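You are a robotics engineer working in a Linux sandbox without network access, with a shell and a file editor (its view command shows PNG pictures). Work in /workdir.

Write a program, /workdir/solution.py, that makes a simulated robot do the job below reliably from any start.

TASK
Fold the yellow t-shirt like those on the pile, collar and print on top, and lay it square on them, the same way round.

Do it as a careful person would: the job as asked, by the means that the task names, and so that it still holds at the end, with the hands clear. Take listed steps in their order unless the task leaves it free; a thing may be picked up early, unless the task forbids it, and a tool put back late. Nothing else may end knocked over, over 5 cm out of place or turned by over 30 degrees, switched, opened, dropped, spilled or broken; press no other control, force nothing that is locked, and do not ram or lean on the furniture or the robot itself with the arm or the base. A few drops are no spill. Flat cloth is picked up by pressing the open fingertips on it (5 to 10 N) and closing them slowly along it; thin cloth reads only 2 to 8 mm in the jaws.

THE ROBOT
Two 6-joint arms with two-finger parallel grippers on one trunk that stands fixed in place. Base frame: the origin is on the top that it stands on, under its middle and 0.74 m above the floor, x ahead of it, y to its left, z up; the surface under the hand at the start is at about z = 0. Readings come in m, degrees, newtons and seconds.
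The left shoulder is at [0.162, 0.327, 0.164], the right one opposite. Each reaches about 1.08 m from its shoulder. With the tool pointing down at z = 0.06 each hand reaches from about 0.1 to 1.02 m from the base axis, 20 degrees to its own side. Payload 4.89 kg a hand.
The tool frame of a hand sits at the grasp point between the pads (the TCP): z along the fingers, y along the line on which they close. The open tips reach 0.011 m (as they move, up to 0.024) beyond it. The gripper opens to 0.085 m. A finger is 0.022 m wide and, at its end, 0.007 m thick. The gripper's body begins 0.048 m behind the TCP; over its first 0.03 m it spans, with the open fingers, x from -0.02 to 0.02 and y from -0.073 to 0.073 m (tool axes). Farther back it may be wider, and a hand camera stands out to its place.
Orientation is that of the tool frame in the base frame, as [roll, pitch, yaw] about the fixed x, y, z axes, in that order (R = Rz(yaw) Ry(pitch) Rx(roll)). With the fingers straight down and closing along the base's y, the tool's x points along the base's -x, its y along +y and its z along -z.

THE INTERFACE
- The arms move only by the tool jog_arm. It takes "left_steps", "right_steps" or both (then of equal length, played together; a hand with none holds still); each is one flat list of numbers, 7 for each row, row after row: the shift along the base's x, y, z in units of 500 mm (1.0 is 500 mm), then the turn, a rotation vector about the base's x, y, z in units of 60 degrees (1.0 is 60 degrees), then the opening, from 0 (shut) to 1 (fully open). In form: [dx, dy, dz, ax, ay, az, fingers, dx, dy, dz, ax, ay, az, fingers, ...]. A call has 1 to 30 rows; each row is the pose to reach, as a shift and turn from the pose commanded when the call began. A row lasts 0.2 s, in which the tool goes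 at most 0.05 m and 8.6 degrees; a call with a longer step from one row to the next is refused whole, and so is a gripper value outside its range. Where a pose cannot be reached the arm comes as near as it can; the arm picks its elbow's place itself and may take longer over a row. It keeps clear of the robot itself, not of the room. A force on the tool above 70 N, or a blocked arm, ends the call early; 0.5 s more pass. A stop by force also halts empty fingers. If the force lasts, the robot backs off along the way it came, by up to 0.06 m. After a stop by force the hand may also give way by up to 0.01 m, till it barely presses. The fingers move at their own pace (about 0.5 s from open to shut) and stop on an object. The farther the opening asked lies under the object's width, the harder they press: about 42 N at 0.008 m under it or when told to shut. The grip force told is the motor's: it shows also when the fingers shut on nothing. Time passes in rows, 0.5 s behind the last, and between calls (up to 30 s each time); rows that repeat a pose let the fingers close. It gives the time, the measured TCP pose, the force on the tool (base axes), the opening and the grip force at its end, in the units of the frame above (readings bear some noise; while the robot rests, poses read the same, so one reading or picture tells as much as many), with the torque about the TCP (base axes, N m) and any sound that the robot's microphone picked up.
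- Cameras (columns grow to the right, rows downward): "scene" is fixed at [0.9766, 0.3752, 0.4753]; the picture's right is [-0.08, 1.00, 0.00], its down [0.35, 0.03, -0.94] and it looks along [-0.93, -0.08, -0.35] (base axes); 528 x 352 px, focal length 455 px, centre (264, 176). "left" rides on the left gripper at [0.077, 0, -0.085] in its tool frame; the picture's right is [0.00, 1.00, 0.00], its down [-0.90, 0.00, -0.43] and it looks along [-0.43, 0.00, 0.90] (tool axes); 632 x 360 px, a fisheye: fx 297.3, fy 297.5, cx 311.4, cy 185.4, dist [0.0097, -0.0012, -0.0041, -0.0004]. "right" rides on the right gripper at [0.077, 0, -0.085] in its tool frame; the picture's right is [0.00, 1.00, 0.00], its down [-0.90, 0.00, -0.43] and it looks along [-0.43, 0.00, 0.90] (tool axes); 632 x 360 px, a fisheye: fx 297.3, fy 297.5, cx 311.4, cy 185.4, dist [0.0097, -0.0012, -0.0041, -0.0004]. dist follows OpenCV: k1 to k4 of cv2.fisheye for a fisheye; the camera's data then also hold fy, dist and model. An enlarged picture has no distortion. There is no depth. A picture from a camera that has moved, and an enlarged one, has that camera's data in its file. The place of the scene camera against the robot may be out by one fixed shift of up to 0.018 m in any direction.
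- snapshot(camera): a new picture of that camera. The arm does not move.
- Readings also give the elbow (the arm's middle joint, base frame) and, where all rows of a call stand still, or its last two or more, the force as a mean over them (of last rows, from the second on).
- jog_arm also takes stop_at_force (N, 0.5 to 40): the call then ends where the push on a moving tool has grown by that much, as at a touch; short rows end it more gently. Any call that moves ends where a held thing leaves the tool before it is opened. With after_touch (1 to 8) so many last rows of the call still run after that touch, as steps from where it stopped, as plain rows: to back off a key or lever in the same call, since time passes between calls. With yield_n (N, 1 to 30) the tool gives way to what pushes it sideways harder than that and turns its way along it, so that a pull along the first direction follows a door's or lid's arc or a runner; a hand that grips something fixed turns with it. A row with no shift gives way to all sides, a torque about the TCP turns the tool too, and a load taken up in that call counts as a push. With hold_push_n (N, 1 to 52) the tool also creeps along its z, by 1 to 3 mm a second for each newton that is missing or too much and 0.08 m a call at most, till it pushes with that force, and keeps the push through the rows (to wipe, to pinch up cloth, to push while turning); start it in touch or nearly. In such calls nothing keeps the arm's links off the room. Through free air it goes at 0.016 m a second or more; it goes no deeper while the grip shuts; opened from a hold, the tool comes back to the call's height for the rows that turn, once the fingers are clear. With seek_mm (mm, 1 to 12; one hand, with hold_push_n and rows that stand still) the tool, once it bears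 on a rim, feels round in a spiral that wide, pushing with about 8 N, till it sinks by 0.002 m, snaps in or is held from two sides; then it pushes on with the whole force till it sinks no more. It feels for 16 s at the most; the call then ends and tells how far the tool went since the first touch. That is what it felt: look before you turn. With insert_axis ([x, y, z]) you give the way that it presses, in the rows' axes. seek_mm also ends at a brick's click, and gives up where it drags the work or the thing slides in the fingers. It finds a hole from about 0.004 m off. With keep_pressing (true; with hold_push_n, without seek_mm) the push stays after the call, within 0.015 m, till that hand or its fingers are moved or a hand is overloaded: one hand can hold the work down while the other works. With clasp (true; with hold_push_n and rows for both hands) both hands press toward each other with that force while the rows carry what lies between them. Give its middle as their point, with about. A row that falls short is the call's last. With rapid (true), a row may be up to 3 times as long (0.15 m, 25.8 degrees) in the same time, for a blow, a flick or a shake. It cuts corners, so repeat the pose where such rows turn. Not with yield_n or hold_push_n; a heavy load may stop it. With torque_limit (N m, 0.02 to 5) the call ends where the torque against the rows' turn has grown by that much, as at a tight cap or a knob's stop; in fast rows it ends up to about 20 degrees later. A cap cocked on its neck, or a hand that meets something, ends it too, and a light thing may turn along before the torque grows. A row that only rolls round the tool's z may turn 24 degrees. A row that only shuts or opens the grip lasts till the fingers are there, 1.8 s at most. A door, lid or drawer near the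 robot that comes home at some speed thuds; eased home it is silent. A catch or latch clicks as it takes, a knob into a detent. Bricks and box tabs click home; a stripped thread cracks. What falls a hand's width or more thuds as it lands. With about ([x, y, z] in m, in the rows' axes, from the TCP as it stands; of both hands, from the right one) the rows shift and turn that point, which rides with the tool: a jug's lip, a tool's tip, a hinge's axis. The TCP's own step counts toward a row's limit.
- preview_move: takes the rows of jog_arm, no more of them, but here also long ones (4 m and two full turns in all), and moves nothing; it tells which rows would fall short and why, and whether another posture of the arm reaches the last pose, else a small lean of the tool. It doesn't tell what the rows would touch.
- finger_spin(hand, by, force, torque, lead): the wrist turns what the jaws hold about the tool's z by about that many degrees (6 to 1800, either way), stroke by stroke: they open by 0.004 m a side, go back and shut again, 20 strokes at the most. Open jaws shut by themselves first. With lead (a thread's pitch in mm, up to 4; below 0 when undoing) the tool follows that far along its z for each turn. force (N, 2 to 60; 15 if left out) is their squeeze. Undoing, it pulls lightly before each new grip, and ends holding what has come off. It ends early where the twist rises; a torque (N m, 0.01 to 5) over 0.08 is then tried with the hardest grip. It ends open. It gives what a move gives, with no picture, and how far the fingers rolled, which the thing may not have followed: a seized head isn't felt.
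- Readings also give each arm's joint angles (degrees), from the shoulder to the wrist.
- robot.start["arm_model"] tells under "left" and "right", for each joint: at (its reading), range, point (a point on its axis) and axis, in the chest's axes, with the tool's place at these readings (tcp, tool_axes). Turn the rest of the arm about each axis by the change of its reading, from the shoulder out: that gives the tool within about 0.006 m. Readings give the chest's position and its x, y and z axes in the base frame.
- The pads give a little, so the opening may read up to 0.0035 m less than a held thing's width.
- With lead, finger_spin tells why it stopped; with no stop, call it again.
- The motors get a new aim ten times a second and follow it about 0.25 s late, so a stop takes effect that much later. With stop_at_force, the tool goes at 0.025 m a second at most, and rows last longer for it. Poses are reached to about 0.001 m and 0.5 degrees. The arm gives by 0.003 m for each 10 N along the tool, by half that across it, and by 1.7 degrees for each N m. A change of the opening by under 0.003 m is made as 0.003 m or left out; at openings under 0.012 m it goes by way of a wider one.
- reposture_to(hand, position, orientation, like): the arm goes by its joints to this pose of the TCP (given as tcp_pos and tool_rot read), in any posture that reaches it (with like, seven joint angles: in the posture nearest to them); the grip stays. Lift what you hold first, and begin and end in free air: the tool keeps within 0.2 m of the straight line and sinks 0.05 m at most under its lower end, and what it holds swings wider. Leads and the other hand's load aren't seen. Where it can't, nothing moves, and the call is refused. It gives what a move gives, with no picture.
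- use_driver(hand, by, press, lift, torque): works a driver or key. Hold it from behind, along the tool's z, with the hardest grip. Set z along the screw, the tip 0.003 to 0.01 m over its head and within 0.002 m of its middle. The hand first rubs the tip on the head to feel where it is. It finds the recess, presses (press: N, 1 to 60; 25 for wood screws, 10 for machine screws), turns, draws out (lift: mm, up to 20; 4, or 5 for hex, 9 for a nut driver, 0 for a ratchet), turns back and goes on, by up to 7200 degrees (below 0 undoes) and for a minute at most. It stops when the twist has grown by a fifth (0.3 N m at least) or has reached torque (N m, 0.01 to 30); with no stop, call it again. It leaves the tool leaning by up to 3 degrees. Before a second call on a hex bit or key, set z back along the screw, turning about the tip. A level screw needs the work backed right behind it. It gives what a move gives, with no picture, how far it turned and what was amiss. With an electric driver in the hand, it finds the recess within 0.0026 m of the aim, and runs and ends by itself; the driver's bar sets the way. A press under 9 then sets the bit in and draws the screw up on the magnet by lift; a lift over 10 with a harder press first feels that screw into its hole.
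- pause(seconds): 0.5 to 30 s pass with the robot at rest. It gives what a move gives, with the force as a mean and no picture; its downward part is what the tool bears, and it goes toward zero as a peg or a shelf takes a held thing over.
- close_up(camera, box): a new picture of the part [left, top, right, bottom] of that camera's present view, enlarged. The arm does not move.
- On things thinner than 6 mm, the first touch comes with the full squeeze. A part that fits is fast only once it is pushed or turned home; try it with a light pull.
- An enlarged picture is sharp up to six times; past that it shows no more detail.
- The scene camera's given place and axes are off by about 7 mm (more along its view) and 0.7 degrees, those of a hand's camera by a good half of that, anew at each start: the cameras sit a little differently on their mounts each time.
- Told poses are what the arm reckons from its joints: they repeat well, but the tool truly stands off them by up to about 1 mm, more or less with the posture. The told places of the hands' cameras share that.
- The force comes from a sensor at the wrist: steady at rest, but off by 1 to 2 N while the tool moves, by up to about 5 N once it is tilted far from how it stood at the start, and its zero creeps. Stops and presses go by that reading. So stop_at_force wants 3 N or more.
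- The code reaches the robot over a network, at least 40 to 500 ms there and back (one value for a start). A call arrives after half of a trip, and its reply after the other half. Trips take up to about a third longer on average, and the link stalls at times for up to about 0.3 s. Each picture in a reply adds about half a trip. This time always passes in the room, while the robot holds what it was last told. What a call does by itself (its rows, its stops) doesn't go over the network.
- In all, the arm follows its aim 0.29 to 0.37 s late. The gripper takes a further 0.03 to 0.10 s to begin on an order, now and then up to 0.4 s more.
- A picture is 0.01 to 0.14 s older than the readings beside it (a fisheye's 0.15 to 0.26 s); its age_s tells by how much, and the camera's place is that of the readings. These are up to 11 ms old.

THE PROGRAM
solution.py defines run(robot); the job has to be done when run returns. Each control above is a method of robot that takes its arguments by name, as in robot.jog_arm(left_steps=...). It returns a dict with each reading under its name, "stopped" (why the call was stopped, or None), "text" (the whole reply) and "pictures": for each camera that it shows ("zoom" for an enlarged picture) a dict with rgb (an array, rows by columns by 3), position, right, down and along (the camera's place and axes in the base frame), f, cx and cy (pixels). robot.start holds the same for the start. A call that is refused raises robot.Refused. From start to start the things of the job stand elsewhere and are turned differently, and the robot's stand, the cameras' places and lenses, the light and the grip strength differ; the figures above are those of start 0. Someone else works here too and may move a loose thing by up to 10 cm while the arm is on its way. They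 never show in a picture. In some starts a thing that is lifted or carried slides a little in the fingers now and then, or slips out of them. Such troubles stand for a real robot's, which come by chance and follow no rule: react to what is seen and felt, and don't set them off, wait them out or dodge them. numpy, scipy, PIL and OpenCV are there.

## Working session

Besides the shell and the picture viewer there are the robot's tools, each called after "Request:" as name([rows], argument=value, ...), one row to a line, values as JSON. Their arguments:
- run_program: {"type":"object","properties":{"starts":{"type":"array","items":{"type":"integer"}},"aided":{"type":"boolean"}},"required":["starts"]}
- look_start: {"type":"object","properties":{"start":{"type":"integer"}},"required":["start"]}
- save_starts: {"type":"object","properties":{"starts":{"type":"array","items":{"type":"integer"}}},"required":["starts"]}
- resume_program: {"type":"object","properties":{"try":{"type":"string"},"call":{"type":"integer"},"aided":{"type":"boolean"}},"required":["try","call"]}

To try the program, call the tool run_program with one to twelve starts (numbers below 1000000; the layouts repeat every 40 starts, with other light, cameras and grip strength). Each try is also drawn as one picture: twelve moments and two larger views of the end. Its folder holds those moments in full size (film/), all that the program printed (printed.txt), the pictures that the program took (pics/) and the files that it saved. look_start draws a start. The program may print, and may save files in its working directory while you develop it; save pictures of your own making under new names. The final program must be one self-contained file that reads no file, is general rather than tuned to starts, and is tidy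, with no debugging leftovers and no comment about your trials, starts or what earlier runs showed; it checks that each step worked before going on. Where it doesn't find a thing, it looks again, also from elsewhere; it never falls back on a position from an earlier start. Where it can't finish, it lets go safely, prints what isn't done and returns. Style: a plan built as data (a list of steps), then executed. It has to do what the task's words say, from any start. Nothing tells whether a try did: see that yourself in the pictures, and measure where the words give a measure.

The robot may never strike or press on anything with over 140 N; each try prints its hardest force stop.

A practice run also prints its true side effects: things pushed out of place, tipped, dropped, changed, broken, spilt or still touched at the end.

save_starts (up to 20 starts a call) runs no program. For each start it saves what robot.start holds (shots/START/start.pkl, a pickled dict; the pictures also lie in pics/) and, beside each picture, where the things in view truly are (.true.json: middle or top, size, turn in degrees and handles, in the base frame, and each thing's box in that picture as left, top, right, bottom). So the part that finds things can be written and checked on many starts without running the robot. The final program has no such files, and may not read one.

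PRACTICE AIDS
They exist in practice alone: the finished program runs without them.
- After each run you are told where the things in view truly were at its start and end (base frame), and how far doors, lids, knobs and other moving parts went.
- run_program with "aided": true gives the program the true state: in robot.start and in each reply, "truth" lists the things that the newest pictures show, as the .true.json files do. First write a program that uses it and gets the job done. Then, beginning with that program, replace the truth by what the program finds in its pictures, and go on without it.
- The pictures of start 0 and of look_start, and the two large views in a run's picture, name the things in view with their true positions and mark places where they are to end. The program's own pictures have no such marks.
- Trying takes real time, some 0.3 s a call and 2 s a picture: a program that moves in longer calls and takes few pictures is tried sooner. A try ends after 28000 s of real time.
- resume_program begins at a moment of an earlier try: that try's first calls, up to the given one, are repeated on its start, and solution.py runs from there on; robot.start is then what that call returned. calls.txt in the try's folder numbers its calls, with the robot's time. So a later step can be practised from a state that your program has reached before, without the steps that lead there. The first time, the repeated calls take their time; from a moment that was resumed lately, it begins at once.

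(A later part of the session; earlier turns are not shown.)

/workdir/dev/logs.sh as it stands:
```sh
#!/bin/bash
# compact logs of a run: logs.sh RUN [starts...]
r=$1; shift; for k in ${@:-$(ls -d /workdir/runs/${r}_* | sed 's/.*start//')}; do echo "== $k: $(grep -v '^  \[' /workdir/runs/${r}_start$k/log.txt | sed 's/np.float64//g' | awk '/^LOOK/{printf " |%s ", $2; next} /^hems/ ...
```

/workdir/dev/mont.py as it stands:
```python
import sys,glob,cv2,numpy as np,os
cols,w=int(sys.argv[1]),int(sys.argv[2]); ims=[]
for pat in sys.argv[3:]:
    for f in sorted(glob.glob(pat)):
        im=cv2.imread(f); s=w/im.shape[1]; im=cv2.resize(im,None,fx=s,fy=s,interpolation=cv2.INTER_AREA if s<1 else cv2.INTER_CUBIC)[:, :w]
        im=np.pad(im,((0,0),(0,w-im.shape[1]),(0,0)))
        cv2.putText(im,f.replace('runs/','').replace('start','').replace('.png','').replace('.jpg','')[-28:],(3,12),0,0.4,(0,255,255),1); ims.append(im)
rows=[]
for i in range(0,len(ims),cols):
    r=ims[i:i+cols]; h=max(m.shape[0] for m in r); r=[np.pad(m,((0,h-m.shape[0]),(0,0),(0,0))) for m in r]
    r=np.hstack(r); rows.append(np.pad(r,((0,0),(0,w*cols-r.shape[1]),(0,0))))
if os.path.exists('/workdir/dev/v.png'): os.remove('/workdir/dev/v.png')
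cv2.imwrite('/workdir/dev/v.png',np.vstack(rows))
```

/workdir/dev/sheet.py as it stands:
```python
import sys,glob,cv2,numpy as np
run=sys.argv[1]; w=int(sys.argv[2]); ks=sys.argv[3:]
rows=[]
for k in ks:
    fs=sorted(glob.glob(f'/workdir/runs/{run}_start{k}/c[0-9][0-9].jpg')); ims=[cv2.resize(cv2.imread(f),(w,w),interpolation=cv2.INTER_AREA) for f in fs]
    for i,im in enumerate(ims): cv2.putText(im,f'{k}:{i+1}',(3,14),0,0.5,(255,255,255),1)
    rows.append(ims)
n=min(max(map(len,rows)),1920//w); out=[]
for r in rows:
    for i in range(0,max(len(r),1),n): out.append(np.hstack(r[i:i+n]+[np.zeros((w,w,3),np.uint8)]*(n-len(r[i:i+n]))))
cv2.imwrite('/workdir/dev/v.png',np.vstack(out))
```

Request:
run_program(starts=[45,47,48,49,50,51,92,93,94,95,96,97], aided=true)

```text
start 45: the program ran to its end; ended at 277 s after 107 calls; force stops 0; side effects: none; picture: runs/023_start45/film.png
truly, at the start (base frame, m): yellow painting t-shirt middle [0.386, -0.103, 0.026], its own corners (two of the hem, then the upper outer ends) [[0.368, -0.107, 0.001], [0.428, -0.135, 0.001], [0.467, -0.153, 0.005], [0.29, -0.08, 0.001]], the middle of its top edge [0.452, -0.197, 0.001], 24% lying open; folded yellow t-shirt middle [0.329, 0.267, 0.031], turned 82.0 degrees; folded yellow t-shirt middle [0.332, 0.281, 0.01], turned 79.0 degrees
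truly, at the end (base frame, m): yellow painting t-shirt middle [0.314, -0.09, 0.005], its own corners (two of the hem, then the upper outer ends) [[0.549, 0.029, 0.015], [0.514, -0.266, 0.011], [0.196, -0.266, 0.003], [0.191, 0.098, 0.008]], the middle of its top edge [0.114, -0.075, 0.004], 91% lying open; folded yellow t-shirt middle [0.334, 0.272, 0.031], turned 85.0 degrees; folded yellow t-shirt middle [0.332, 0.282, 0.01], turned 80.0 degrees

start 47: the program ran to its end; ended at 321 s after 105 calls; force stops 0; side effects: none; picture: runs/023_start47/film.png
truly, at the start (base frame, m): yellow painting t-shirt middle [0.474, -0.008, 0.026], its own corners (two of the hem, then the upper outer ends) [[0.456, -0.001, 0.001], [0.49, -0.059, 0.001], [0.512, -0.095, 0.005], [0.407, 0.065, 0.001]], the middle of its top edge [0.475, -0.123, 0.001], 24% lying open; folded yellow t-shirt middle [0.478, 0.311, 0.031], turned 121.0 degrees; folded yellow t-shirt middle [0.475, 0.322, 0.01], turned 118.0 degrees
truly, at the end (base frame, m): yellow painting t-shirt middle [0.374, -0.067, 0.005], its own corners (two of the hem, then the upper outer ends) [[0.175, 0.12, 0.002], [0.136, -0.195, 0.007], [0.426, -0.244, 0.001], [0.476, 0.109, 0.001]], the middle of its top edge [0.572, -0.095, 0.002], 93% lying open; folded yellow t-shirt middle [0.48, 0.329, 0.01], turned 119.0 degrees; folded yellow t-shirt middle [0.496, 0.333, 0.031], turned 122.0 degrees

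start 48: the program ran to its end; ended at 329 s after 116 calls; force stops 0; side effects: none; picture: runs/023_start48/film.png
truly, at the start (base frame, m): yellow painting t-shirt middle [0.379, -0.089, 0.026], its own corners (two of the hem, then the upper outer ends) [[0.361, -0.093, 0.001], [0.421, -0.123, 0.001], [0.459, -0.141, 0.005], [0.284, -0.064, 0.001]], the middle of its top edge [0.442, -0.186, 0.001], 24% lying open; folded yellow t-shirt middle [0.339, 0.266, 0.031], turned 65.0 degrees; folded yellow t-shirt middle [0.345, 0.267, 0.01], turned 62.0 degrees
truly, at the end (base frame, m): yellow painting t-shirt middle [0.357, 0.254, 0.057], its own corners (two of the hem, then the upper outer ends) [[0.288, 0.213, 0.043], [0.335, 0.322, 0.047], [0.346, 0.28, 0.048], [0.337, 0.273, 0.046]], the middle of its top edge [0.223, 0.315, 0.033], 33% lying open

start 49: the program ran to its end; ended at 314 s after 109 calls; force stops 0; side effects: none; picture: runs/023_start49/film.png
truly, at the start (base frame, m): yellow painting t-shirt middle [0.204, 0.06, 0.026], its own corners (two of the hem, then the upper outer ends) [[0.223, 0.06, 0.001], [0.171, 0.101, 0.001], [0.138, 0.127, 0.005], [0.292, 0.015, 0.001]], the middle of its top edge [0.163, 0.167, 0.001], 24% lying open; folded yellow t-shirt middle [0.267, -0.203, 0.031], turned -93.0 degrees
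truly, at the end (base frame, m): yellow painting t-shirt middle [0.374, 0.093, 0.005], its own corners (two of the hem, then the upper outer ends) [[0.158, -0.066, 0.002], [0.154, 0.256, 0.01], [0.457, 0.278, 0.001], [0.455, -0.068, 0.001]], the middle of its top edge [0.571, 0.086, 0.002], 91% lying open; folded yellow t-shirt middle [0.267, -0.203, 0.031], turned -93.0 degrees; folded yellow t-shirt middle [0.265, -0.214, 0.01], turned -95.0 degrees

start 50: the program ran to its end; ended at 283 s after 104 calls; force stops 0; side effects: none; picture: runs/023_start50/film.png
truly, at the start (base frame, m): yellow painting t-shirt middle [0.395, -0.026, 0.026], its own corners (two of the hem, then the upper outer ends) [[0.377, -0.022, 0.001], [0.419, -0.074, 0.001], [0.447, -0.106, 0.005], [0.319, 0.036, 0.001]], the middle of its top edge [0.414, -0.14, 0.001], 24% lying open; folded yellow t-shirt middle [0.321, 0.283, 0.031], turned 66.0 degrees; folded yellow t-shirt middle [0.327, 0.285, 0.01], turned 63.0 degrees
truly, at the end (base frame, m): yellow painting t-shirt middle [0.316, -0.084, 0.005], its own corners (two of the hem, then the upper outer ends) [[0.075, -0.217, 0.007], [0.117, 0.103, 0.003], [0.42, 0.086, 0.001], [0.378, -0.258, 0.005]], the middle of its top edge [0.51, -0.113, 0.003], 92% lying open; folded yellow t-shirt middle [0.321, 0.283, 0.031], turned 66.0 degrees; folded yellow t-shirt middle [0.327, 0.285, 0.01], turned 63.0 degrees

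start 51: the program ran to its end; ended at 248 s after 96 calls; force stops 0; side effects: none; picture: runs/023_start51/film.png
truly, at the start (base frame, m): yellow painting t-shirt middle [0.483, -0.071, 0.026], its own corners (two of the hem, then the upper outer ends) [[0.464, -0.069, 0.001], [0.512, -0.116, 0.001], [0.542, -0.146, 0.005], [0.4, -0.017, 0.001]], the middle of its top edge [0.513, -0.182, 0.001], 24% lying open; folded yellow t-shirt middle [0.376, 0.296, 0.031], turned 92.0 degrees; folded yellow t-shirt middle [0.377, 0.304, 0.01], turned 89.0 degrees
truly, at the end (base frame, m): yellow painting t-shirt middle [0.394, -0.061, 0.006], its own corners (two of the hem, then the upper outer ends) [[0.61, 0.099, 0.019], [0.61, -0.209, 0.019], [0.258, -0.254, 0.003], [0.3, 0.114, 0.001]], the middle of its top edge [0.189, -0.065, 0.002], 91% lying open; folded yellow t-shirt middle [0.376, 0.296, 0.031], turned 92.0 degrees; folded yellow t-shirt middle [0.377, 0.304, 0.01], turned 89.0 degrees

start 92: the program ran to its end; ended at 304 s after 110 calls; force stops 0; side effects: none; picture: runs/023_start92/film.png
truly, at the start (base frame, m): yellow painting t-shirt middle [0.347, 0.001, 0.026], its own corners (two of the hem, then the upper outer ends) [[0.328, 0.0, 0.001], [0.382, -0.039, 0.001], [0.416, -0.064, 0.005], [0.258, 0.043, 0.001]], the middle of its top edge [0.392, -0.105, 0.001], 24% lying open; folded yellow t-shirt middle [0.38, 0.265, 0.031], turned 123.0 degrees; folded yellow t-shirt middle [0.377, 0.276, 0.01], turned 120.0 degrees
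truly, at the end (base frame, m): yellow painting t-shirt middle [0.316, -0.055, 0.005], its own corners (two of the hem, then the upper outer ends) [[0.534, -0.219, 0.002], [0.526, 0.096, 0.002], [0.227, 0.118, 0.001], [0.201, -0.216, 0.001]], the middle of its top edge [0.118, -0.052, 0.004], 89% lying open; folded yellow t-shirt middle [0.38, 0.265, 0.031], turned 123.0 degrees; folded yellow t-shirt middle [0.377, 0.276, 0.01], turned 120.0 degrees

start 93: the program ran to its end; ended at 322 s after 108 calls; force stops 0; side effects: none; picture: runs/023_start93/film.png
truly, at the start (base frame, m): yellow painting t-shirt middle [0.335, -0.089, 0.026], its own corners (two of the hem, then the upper outer ends) [[0.317, -0.095, 0.001], [0.38, -0.118, 0.001], [0.42, -0.133, 0.005], [0.238, -0.073, 0.001]], the middle of its top edge [0.408, -0.178, 0.001], 24% lying open; folded yellow t-shirt middle [0.293, 0.238, 0.031], turned 88.0 degrees; folded yellow t-shirt middle [0.294, 0.249, 0.01], turned 86.0 degrees
truly, at the end (base frame, m): yellow painting t-shirt middle [0.326, -0.085, 0.004], its own corners (two of the hem, then the upper outer ends) [[0.577, 0.046, 0.006], [0.525, -0.264, 0.011], [0.195, -0.239, 0.001], [0.263, 0.096, 0.001]], the middle of its top edge [0.128, -0.062, 0.002], 95% lying open; folded yellow t-shirt middle [0.299, 0.255, 0.031], turned 84.0 degrees; folded yellow t-shirt middle [0.295, 0.251, 0.01], turned 85.0 degrees

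start 94: the program ran to its end; ended at 239 s after 97 calls; force stops 0; side effects: none; picture: runs/023_start94/film.png
truly, at the start (base frame, m): yellow painting t-shirt middle [0.403, 0.06, 0.026], its own corners (two of the hem, then the upper outer ends) [[0.384, 0.058, 0.001], [0.441, 0.022, 0.001], [0.477, 0.0, 0.005], [0.311, 0.095, 0.001]], the middle of its top edge [0.457, -0.042, 0.001], 24% lying open; folded yellow t-shirt middle [0.336, 0.268, 0.031], turned 58.0 degrees; folded yellow t-shirt middle [0.343, 0.27, 0.01], turned 56.0 degrees
truly, at the end (base frame, m): yellow painting t-shirt middle [0.357, 0.261, 0.058], its own corners (two of the hem, then the upper outer ends) [[0.245, 0.24, 0.044], [0.352, 0.344, 0.043], [0.307, 0.273, 0.051], [0.324, 0.281, 0.047]], the middle of its top edge [0.241, 0.336, 0.042], 31% lying open

start 95: the program ran to its end; ended at 266 s after 103 calls; force stops 0; side effects: none; picture: runs/023_start95/film.png
truly, at the start (base frame, m): yellow painting t-shirt middle [0.376, -0.038, 0.026], its own corners (two of the hem, then the upper outer ends) [[0.357, -0.037, 0.001], [0.407, -0.081, 0.001], [0.44, -0.109, 0.005], [0.29, 0.011, 0.001]], the middle of its top edge [0.413, -0.147, 0.001], 24% lying open; folded yellow t-shirt middle [0.431, 0.258, 0.031], turned 113.0 degrees; folded yellow t-shirt middle [0.429, 0.266, 0.01], turned 110.0 degrees
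truly, at the end (base frame, m): yellow painting t-shirt middle [0.388, -0.093, 0.005], its own corners (two of the hem, then the upper outer ends) [[0.59, 0.09, 0.002], [0.627, -0.223, 0.011], [0.335, -0.292, 0.001], [0.298, 0.059, 0.001]], the middle of its top edge [0.191, -0.113, 0.002], 91% lying open; folded yellow t-shirt middle [0.431, 0.258, 0.031], turned 113.0 degrees; folded yellow t-shirt middle [0.429, 0.266, 0.01], turned 110.0 degrees

start 96: the program ran to its end; ended at 246 s after 94 calls; force stops 0; side effects: none; picture: runs/023_start96/film.png
truly, at the start (base frame, m): yellow painting t-shirt middle [0.309, -0.049, 0.026], its own corners (two of the hem, then the upper outer ends) [[0.292, -0.041, 0.001], [0.322, -0.1, 0.001], [0.341, -0.138, 0.005], [0.247, 0.029, 0.001]], the middle of its top edge [0.302, -0.163, 0.001], 24% lying open; folded yellow t-shirt middle [0.419, 0.251, 0.031], turned 101.0 degrees; folded yellow t-shirt middle [0.417, 0.253, 0.01], turned 98.0 degrees
truly, at the end (base frame, m): yellow painting t-shirt middle [0.173, -0.297, 0.014], its own corners (two of the hem, then the upper outer ends) [[0.118, -0.116, 0.009], [0.115, -0.235, 0.001], [0.336, -0.469, 0.012], [0.118, -0.344, 0.001]], the middle of its top edge [0.307, -0.253, 0.007], 36% lying open

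start 97: the program ran to its end; ended at 289 s after 107 calls; force stops 0; side effects: none; picture: runs/023_start97/film.png
truly, at the start (base frame, m): yellow painting t-shirt middle [0.44, 0.001, 0.026], its own corners (two of the hem, then the upper outer ends) [[0.422, -0.006, 0.001], [0.487, -0.024, 0.001], [0.528, -0.034, 0.005], [0.341, 0.008, 0.001]], the middle of its top edge [0.52, -0.081, 0.001], 24% lying open; folded yellow t-shirt middle [0.384, 0.312, 0.031], turned 116.0 degrees; folded yellow t-shirt middle [0.382, 0.323, 0.01], turned 113.0 degrees
truly, at the end (base frame, m): yellow painting t-shirt middle [0.325, -0.045, 0.005], its own corners (two of the hem, then the upper outer ends) [[0.123, 0.138, 0.002], [0.098, -0.162, 0.013], [0.403, -0.225, 0.001], [0.427, 0.1, 0.001]], the middle of its top edge [0.524, -0.067, 0.002], 92% lying open; folded yellow t-shirt middle [0.384, 0.312, 0.031], turned 116.0 degrees; folded yellow t-shirt middle [0.382, 0.323, 0.01], turned 113.0 degrees
```

```bash
cd /workdir; dev/logs.sh 023 | cut -c1-900; python3 dev/sheet.py 023 213 45 47 49 50 51 92
```

```text
== 45:  |1 [0.19,0.17,0.192,  corners s0.28 lay90 c7.8  |2 [0.76,0.79,0.285,  hem s0.295 lay172 c9.2  |3 [0.92,0.92,0.306,  shoulders s0.323 lay157F c10.1  |4 [0.88,1.12,0.306, up hem s0.288 lay-135F c13.2  |5 [0.94,0.95,0.318,  foldcost 7.665 0.432 2.434; hem s0.288 lay172 c9.2  |6 [0.93,0.93,0.313,  foldcost 6.415 0.433 -0.386; hem s0.288 lay172 c9.2  |7 [0.93,0.94,0.323,  shoulders s0.358 lay-180F c9.4  |8 [0.91,1.18,0.316, up hem s0.288 lay172F c12.9 job.Setback: the shirt does not lie flat; 
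== 47:  |1 [0.2,0.19,0.191,  corners s0.297 lay-135F c3.7  |2 [0.78,0.81,0.295,  hem s0.288 lay172 c7.2  |3 [0.85,1.1,0.282, up shoulders s0.463 lay150 c6.9  |4 [0.64,0.96,0.307, up hem s0.288 lay-180F c8.9  |5 [0.92,0.94,0.31,  foldcost 6.899 0.44 1.538; hem s0.288 lay172 c7.2  |6 [0.94,0.95,0.32,  foldcost 6.855 0.438 0.327; hem s0.288 lay172 c7.2  |7 [0.93,0.94,0.314,  shoulders s0.385 lay165F c9.0  |8 [0.57,0.76,0.32,  hem s0.288 lay-7 c9.0 job.Setback: the shirt does not lie flat; 
== 48:  |1 [0.19,0.18,0.193,  corners s0.289 lay172F c4.0  |2 [0.8,0.9,0.191, up hem s0.206 lay165F c9.9  |3 [0.73,0.71,0.261,  hem s0.31 lay-7 c9.6  |4 [0.86,0.79,0.237,  shoulders s0.436 lay-90F c17.7  |5 [0.79,1.12,0.304, up hem s0.288 lay-7F c10.0  |6 [0.92,0.92,0.308,  foldcost 2.883 0.432 -0.767;  |7  |8  |9 PILE 10 [0.341 0.261] 156.342 {'centre': [0.463, -0.066, 0.014], 'top_z': 0.047, 'lies_open': 0.29}; stack 0.72 0.018 0.0; PILE 11 [0.341 0.261] 156.342 {'centre': [0.357, 0.254, 0.057], 'top_z': 0.089, 'lies_open': 0.33}; 
== 49:  |1 [0.19,0.18,0.192,  corners s0.284 lay-165 c2.7  |2 [0.84,0.84,0.262,  hem s0.288 lay150 c150.3 BLOCKED a hand fell short;  |3 [0.35,0.49,0.271,  corners s0.436 lay-165F c3.6  |4 [0.63,0.81,0.308,  hem s0.288 lay150 c151.1 BLOCKED a hand fell short;  |5 [0.27,0.43,0.3,  corners s0.419 lay-150 c2.8  |6 [0.7,0.86,0.315,  hem s0.288 lay150 c151.1 BLOCKED a hand fell short;  |7 [0.28,0.46,0.319,  corners s0.401 lay-150 c2.2  |8 [0.77,0.88,0.32,  hem s0.288 lay0 c15.3 job.Setback: the shirt does not lie flat; 
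== 50:  |1 [0.19,0.18,0.192,  corners s0.282 lay-7 c7.4  |2 [0.85,0.83,0.261,  hem s0.28 lay-180 c9.2  |3 [0.93,0.89,0.275,  shoulders s0.464 lay-82F c8.9  |4 [0.68,0.8,0.302,  hem s0.288 lay-180 c8.9  |5 [0.94,1.17,0.314, up foldcost 6.253 0.437 -0.047; hem s0.288 lay-7F c11.7  |6 [0.94,0.96,0.314,  foldcost 8.189 0.438 0.778; hem s0.288 lay-7 c11.5  |7 [0.94,0.94,0.31,  shoulders s0.392 lay165 c1.1  |8 [0.66,0.84,0.315,  hem s0.288 lay-7 c11.5 job.Setback: the shirt does not lie flat; 
== 51:  |1 [0.19,0.18,0.191,  corners s0.292 lay172F c3.4  |2 [0.75,0.9,0.241, up hem s0.246 lay-180F c9.9  |3 [0.79,0.78,0.275,  shoulders hem s0.292 lay0 c3.5  |4 [0.86,0.8,0.25,  shoulders hem BLOCKED a pinch took no cloth;  |5 [0.78,0.8,0.308,  hem s0.288 lay0 c3.6  |6 [0.89,0.88,0.286,  shoulders s0.499 lay150F c8.1  |7 [0.73,0.86,0.307,  hem s0.288 lay0 c3.6  |8 [0.93,1.16,0.321, up foldcost 1.487 0.438 -1.578; hem s0.288 lay-180F c9.2 job.Setback: the shirt does not lie flat; 
== 92:  |1 [0.23,0.27,0.217,  corners s0.284 lay-7 c4.3  |2 [0.9,0.91,0.288,  hem s0.292 lay-180 c10.8  |3 [0.92,0.92,0.303,  shoulders s0.398 lay-82F c10.4  |4 [0.42,0.62,0.299,  hem s0.288 lay-15 c3.8  |5 [0.94,1.19,0.307, up foldcost 2.435 0.428 -1.821; hem s0.288 lay-180F c14.5  |6 [0.92,0.95,0.319,  foldcost 7.689 0.416 1.697; hem s0.288 lay-180 c10.9  |7 [0.91,0.93,0.312,  shoulders s0.438 lay-75F c10.5  |8 [0.72,0.86,0.305,  hem s0.288 lay-180 c10.9 job.Setback: the shirt does not lie flat; 
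== 93:  |1 [0.19,0.18,0.192,  corners s0.309 lay-7 c5.1  |2 [0.89,0.8,0.23,  hem s0.263 lay157 c13.9  |3 [0.94,0.94,0.295,  shoulders s0.351 lay-90F c8.0  |4 [0.86,1.16,0.307, up hem s0.288 lay-97F c16.4  |5 [0.94,0.95,0.306,  foldcost 7.074 0.439 0.858; hem s0.288 lay172 c13.1  |6 [0.91,0.92,0.316,  foldcost 9.437 0.437 1.666; hem s0.288 lay172 c13.1  |7 [0.92,0.94,0.319,  shoulders s0.332 lay-15 c8.9  |8 [0.91,0.94,0.312,  hem s0.288 lay172 c12.4 job.Setback: the shirt does not lie flat; 
== 94:  |1 [0.21,0.24,0.217,  corners s0.291 lay-15 c5.2 BLOCKED stopped in row 8 (right hand): the arm was blocked (upper arm on something outside); the commanded pose is now the measured one;  |2 [0.86,0.84,0.265,  hem s0.286 lay-180 c8.3  |3 [0.95,0.95,0.293,  shoulders s0.381 lay-120F c9.5  |4 [0.82,1.09,0.306, up hem s0.288 lay-7F c7.8  |5 [0.91,0.91,0.302,  foldcost 3.735 0.435 2.425;  |6  |7  |8 PILE 9 [0.344 0.27 ] 148.063 {'centre': [0.447, -0.051, 0.013], 'top_z': 0.039, 'lies_open': 0.28}; stack 0.141 0.012 0.0; PILE 10 [0.344 0.27 ] 148.063 {'centre': [0.357, 0.261, 0.058], 'top_z': 0.084, 'lies_open': 0.31}; 
== 95:  |1 [0.18,0.17,0.191,  corners s0.267 lay165 c0.7  |2 [0.7,0.79,0.295,  hem s0.288 lay-7 c3.6  |3 [0.94,1.18,0.314, up shoulders s0.369 lay157 c6.2  |4 [0.7,0.86,0.313,  hem s0.288 lay-7 c3.6  |5 [0.93,1.17,0.316, up foldcost 0.66 0.428 -0.351; hem s0.288 lay-180F c9.0  |6 [0.9,0.94,0.311,  shoulders s0.504 lay45 c7.5  |7 [0.74,0.88,0.318,  hem s0.288 lay-172 c7.9  |8 [0.92,0.92,0.316,  foldcost 6.73 0.435 0.496; hem s0.288 lay-172 c7.9 job.Setback: the shirt does not lie flat; 
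== 96:  |1 [0.19,0.18,0.193,  corners s0.287 lay-7 c4.9  |2 [0.83,0.76,0.23,  hem s0.283 lay-180 c9.6  |3 [0.94,0.92,0.287,  shoulders hem s0.287 lay-180 c9.6  |4 [0.89,0.89,0.299,  shoulders BLOCKED a hand fell short;  |5 [0.89,0.89,0.3,  shoulders s0.354 lay-127F c9.1  |6 [0.86,1.1,0.309, up hem corners corners s0.47 lay30 c1.7  |7 [0.6,0.53,0.303, up corners s0.52 lay30F c2.8  |8 [0.58,0.6,0.299,  corners BLOCKED a grip lost the cloth; job.Setback: the shirt does not lie flat; 
== 97:  |1 [0.19,0.18,0.194,  corners s0.297 lay172F c2.3  |2 [0.75,0.87,0.197, up hem s0.206 lay-142F c7.9  |3 [0.76,0.74,0.269,  hem s0.293 lay-7 c1.9  |4 [0.89,0.87,0.276,  shoulders s0.405 lay150F c5.8  |5 [0.68,0.81,0.303,  hem s0.288 lay-7 c1.9  |6 [0.9,1.13,0.321, up foldcost 0.931 0.415 -5.443; hem s0.288 lay-135F c8.9  |7 [0.81,0.86,0.327,  shoulders s0.503 lay157F c6.8  |8 [0.72,0.83,0.292,  hem s0.288 lay-7 c1.9 job.Setback: the shirt does not lie flat; 
```

View /workdir/dev/v.png

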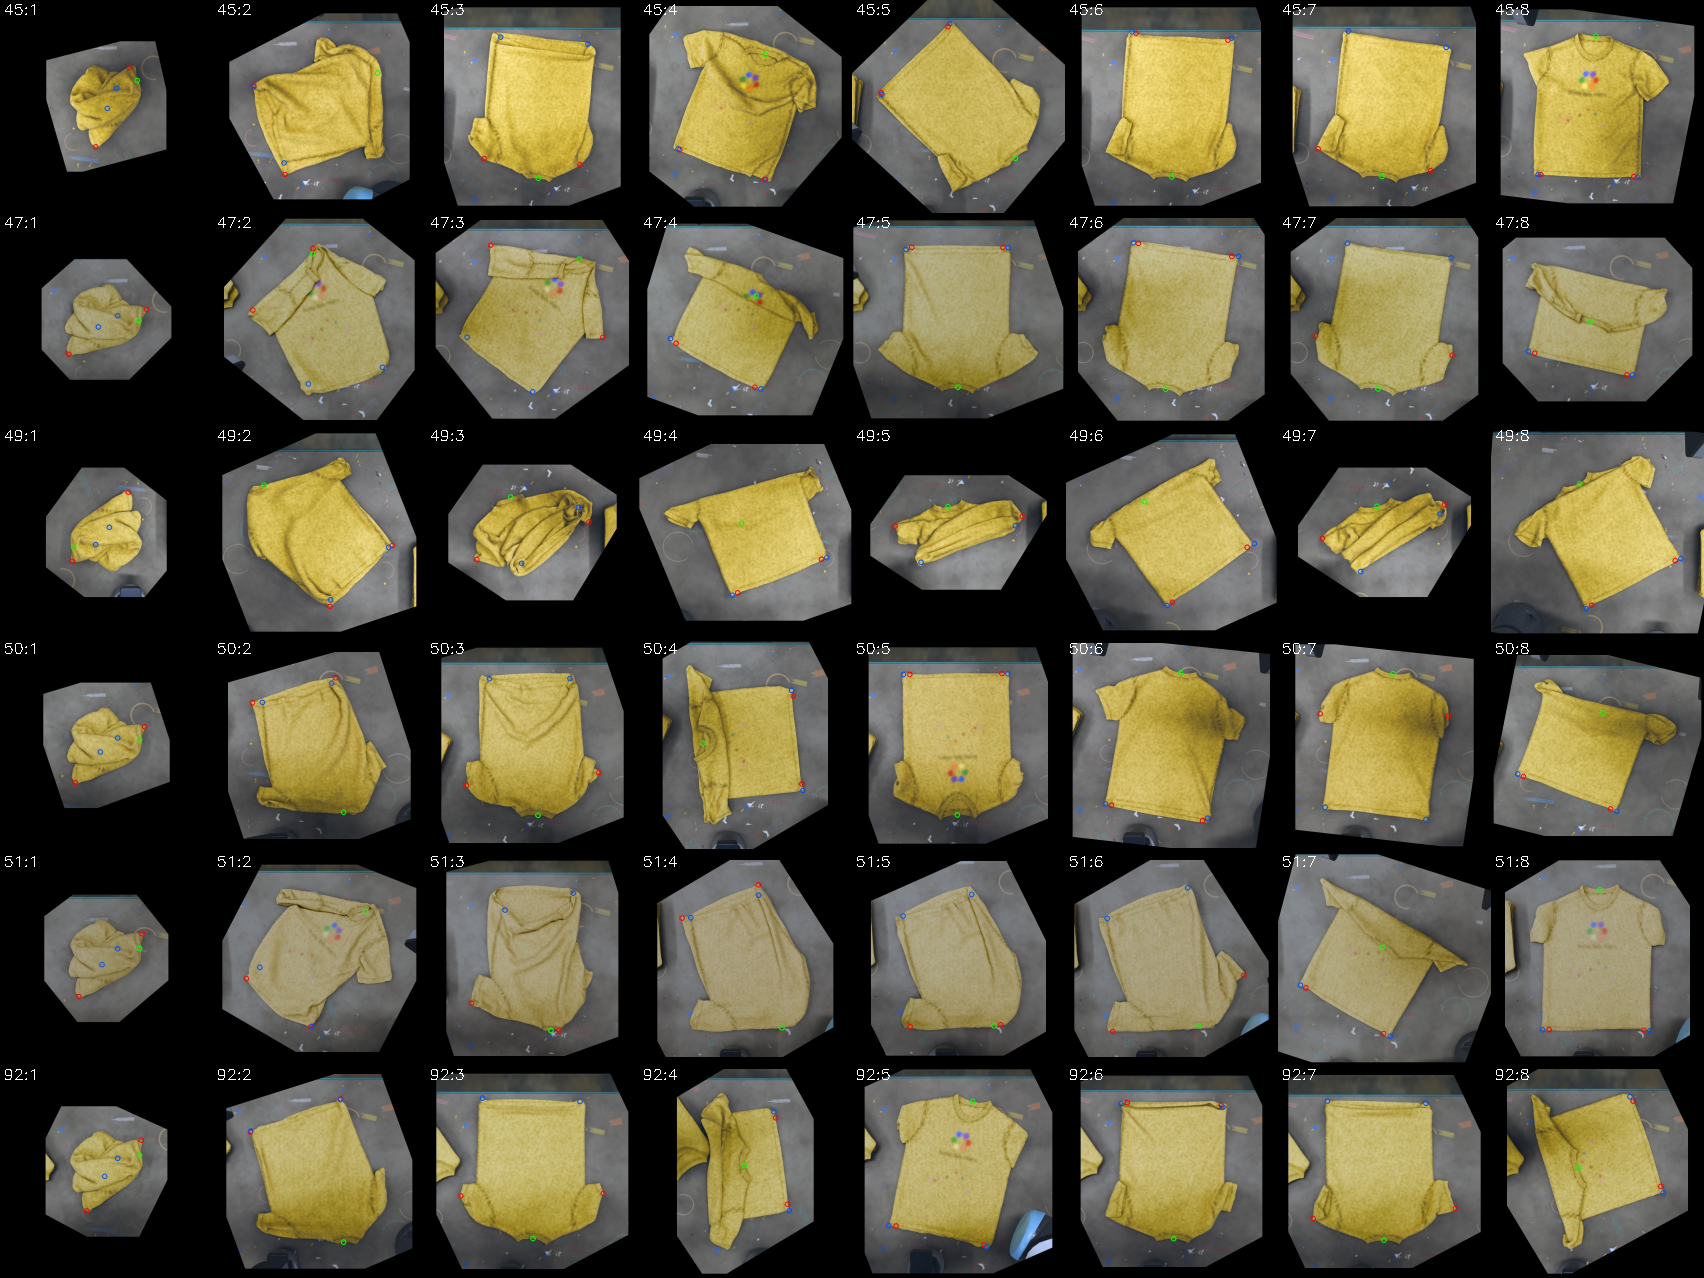

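```bash
cd /workdir; python3 dev/sheet.py 023 174 48 94 93 95 96 97; cp dev/v.png dev/v2.png; python3 dev/mont.py 4 480 runs/023_start48/c0[789].jpg runs/023_start48/c11.jpg runs/023_start94/c0[678].jpg runs/023_start94/c10.jpg; grep -B4 'BLOCKED' runs/023_start94/log.txt runs/023_start96/log.txt runs/023_start49/log.txt -h | cut -c1-330 | head -24; grep -h 'side\|half' runs/023_start48/log.txt runs/023_start94/log.txt
```

```text
lay [ 0.08  -0.055] -15.0 flip False cost 5.217 room 0.006 1
  [338s t=44.5] l:[0.614, -0.042, 0.535] F[-0.3, -1.9, -1.4] w0.0029 g41.7 r:[0.545, -0.33, 0.533] F[0.0, 1.1, -0.1] w0.0032 g15.9 
  [377s t=48.6] l:[0.127, 0.083, 0.033] F[-0.4, -2.0, 0.6] w0.0029 g41.8 r:[0.06, -0.196, 0.033] F[1.4, 1.2, 1.7] w0.0032 g15.8 
  [390s t=51.9] l:[0.089, 0.093, 0.109] F[-0.2, -0.4, -0.1] w0.0244 g0.1 r:[0.026, -0.182, 0.114] F[-0.5, -0.8, -0.3] w0.0241 g0.2 stopped in row 8 (right hand): the arm was blocked (upper arm on something outside); the c
BLOCKED stopped in row 8 (right hand): the arm was blocked (upper arm on something outside); the commanded pose is now the measured one
--
hems [(np.float64(0.89), np.float64(0.89), np.float64(0.299)), (np.float64(0.83), np.float64(0.74), np.float64(0.229))] False
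pick shoulders 3.478 -0.002
  [572s t=101.9] l:[0.227, 0.036, 0.062] F[0.1, 0.2, 0.7] w0.0327 g0.0 r:[0.224, -0.279, 0.065] F[0.2, 0.4, -0.3] w0.0332 g0.1 
  [580s t=103.3] l:[0.227, 0.036, 0.026] F[0.6, 1.7, 6.8] w0.0327 g0.2 r:[0.225, -0.282, 0.035] F[0.2, 0.1, 0.9] w0.0332 g0.1  right hand out of reach, approached as far as the arm can: row 3 (row 3: the arm would meet the robot's body; short by 0.01 m and 0.0 degrees)
BLOCKED a hand fell short
--
  [1252s t=223.7] l:[0.419, -0.395, 0.029] F[0.1, 0.1, 0.4] w0.0016 g0.2 r:[0.111, -0.132, 0.03] F[0.7, 0.0, 0.7] w0.0024 g5.6 
  [1296s t=229.8] l:[0.419, -0.395, 0.029] F[0.4, 0.1, 0.0] w0.0011 g0.2 r:[0.111, -0.132, 0.03] F[0.2, -0.1, 0.4] w0.0024 g14.7 
  [1330s t=234.9] l:[0.447, -0.012, 0.443] F[0.0, 0.0, 0.3] w0.0 g29.5 r:[0.224, -0.331, 0.445] F[-0.5, -1.1, -1.5] w0.0024 g14.8 
  [1342s t=237.0] l:[0.36, 0.061, 0.514] F[-0.1, 0.2, 0.3] w0.0 g30.2 r:[0.361, -0.342, 0.513] F[-0.2, -0.2, -0.8] w0.0024 g14.1 
BLOCKED a grip lost the cloth
--
span 0.288
lay [ 0.545 -0.025] 150.0 flip False cost 150.284 room -0.081 10
  [425s t=68.3] l:[-0.023, 0.136, 0.513] F[0.9, 0.1, -1.6] w0.0021 g32.0 r:[0.137, 0.366, 0.514] F[-3.4, -1.3, -2.5] w0.0023 g31.8 
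  [456s t=72.2] l:[0.379, -0.096, 0.1] F[0.0, 1.1, -1.2] w0.0021 g31.4 r:[0.534, 0.13, 0.095] F[-6.4, -1.5, -2.2] w0.0023 g32.0  right hand out of reach, approached as far as the arm can: row 16 (row 16: joint 6 at its end (1 is at the shoulder); short by 0.004 m and 4.0 degrees)
BLOCKED a hand fell short
--
side [-0.15  -0.149 -0.15  -0.149 -0.148 -0.208 -0.232 -0.159] [0.103 0.106 0.106 0.106 0.106 0.099 0.094 0.086]
side [-0.092 -0.094 -0.093 -0.092 -0.09  -0.089 -0.091 -0.089] [0.103 0.107 0.107 0.108 0.106 0.099 0.104 0.099]
half [0.205 0.201 0.199 0.202 0.209] [0.412 0.425 0.418 0.424 0.408] [-0.1   -0.099 -0.1   -0.098 -0.096] [0.105 0.107 0.105 0.104 0.099]
  [390s t=51.9] l:[0.089, 0.093, 0.109] F[-0.2, -0.4, -0.1] w0.0244 g0.1 r:[0.026, -0.182, 0.114] F[-0.5, -0.8, -0.3] w0.0241 g0.2 stopped in row 8 (right hand): the arm was blocked (upper arm on something outside); the c
BLOCKED stopped in row 8 (right hand): the arm was blocked (upper arm on something outside); the commanded pose is now the measured one
  [402s t=56.2] l:[0.089, 0.093, 0.106] F[-0.2, 0.0, -0.1] w0.0244 g0.1 r:[0.025, -0.183, 0.109] F[-0.6, -0.9, 0.1] w0.0241 g0.0 stopped in row 14 (right hand): the arm was blocked (upper arm on something outside); the 
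side [-0.146 -0.154 -0.158 -0.159 -0.158 -0.2   -0.204 -0.117] [0.094 0.095 0.094 0.093 0.093 0.092 0.089 0.082]
side [-0.088 -0.091 -0.094 -0.095 -0.096 -0.096 -0.096 -0.096] [0.094 0.095 0.094 0.093 0.094 0.093 0.09  0.084]
half [0.209 0.205 0.203 0.203 0.204] [0.414 0.414 0.416 0.421 0.413] [-0.098 -0.098 -0.098 -0.103 -0.099] [0.093 0.095 0.097 0.098 0.096]
```

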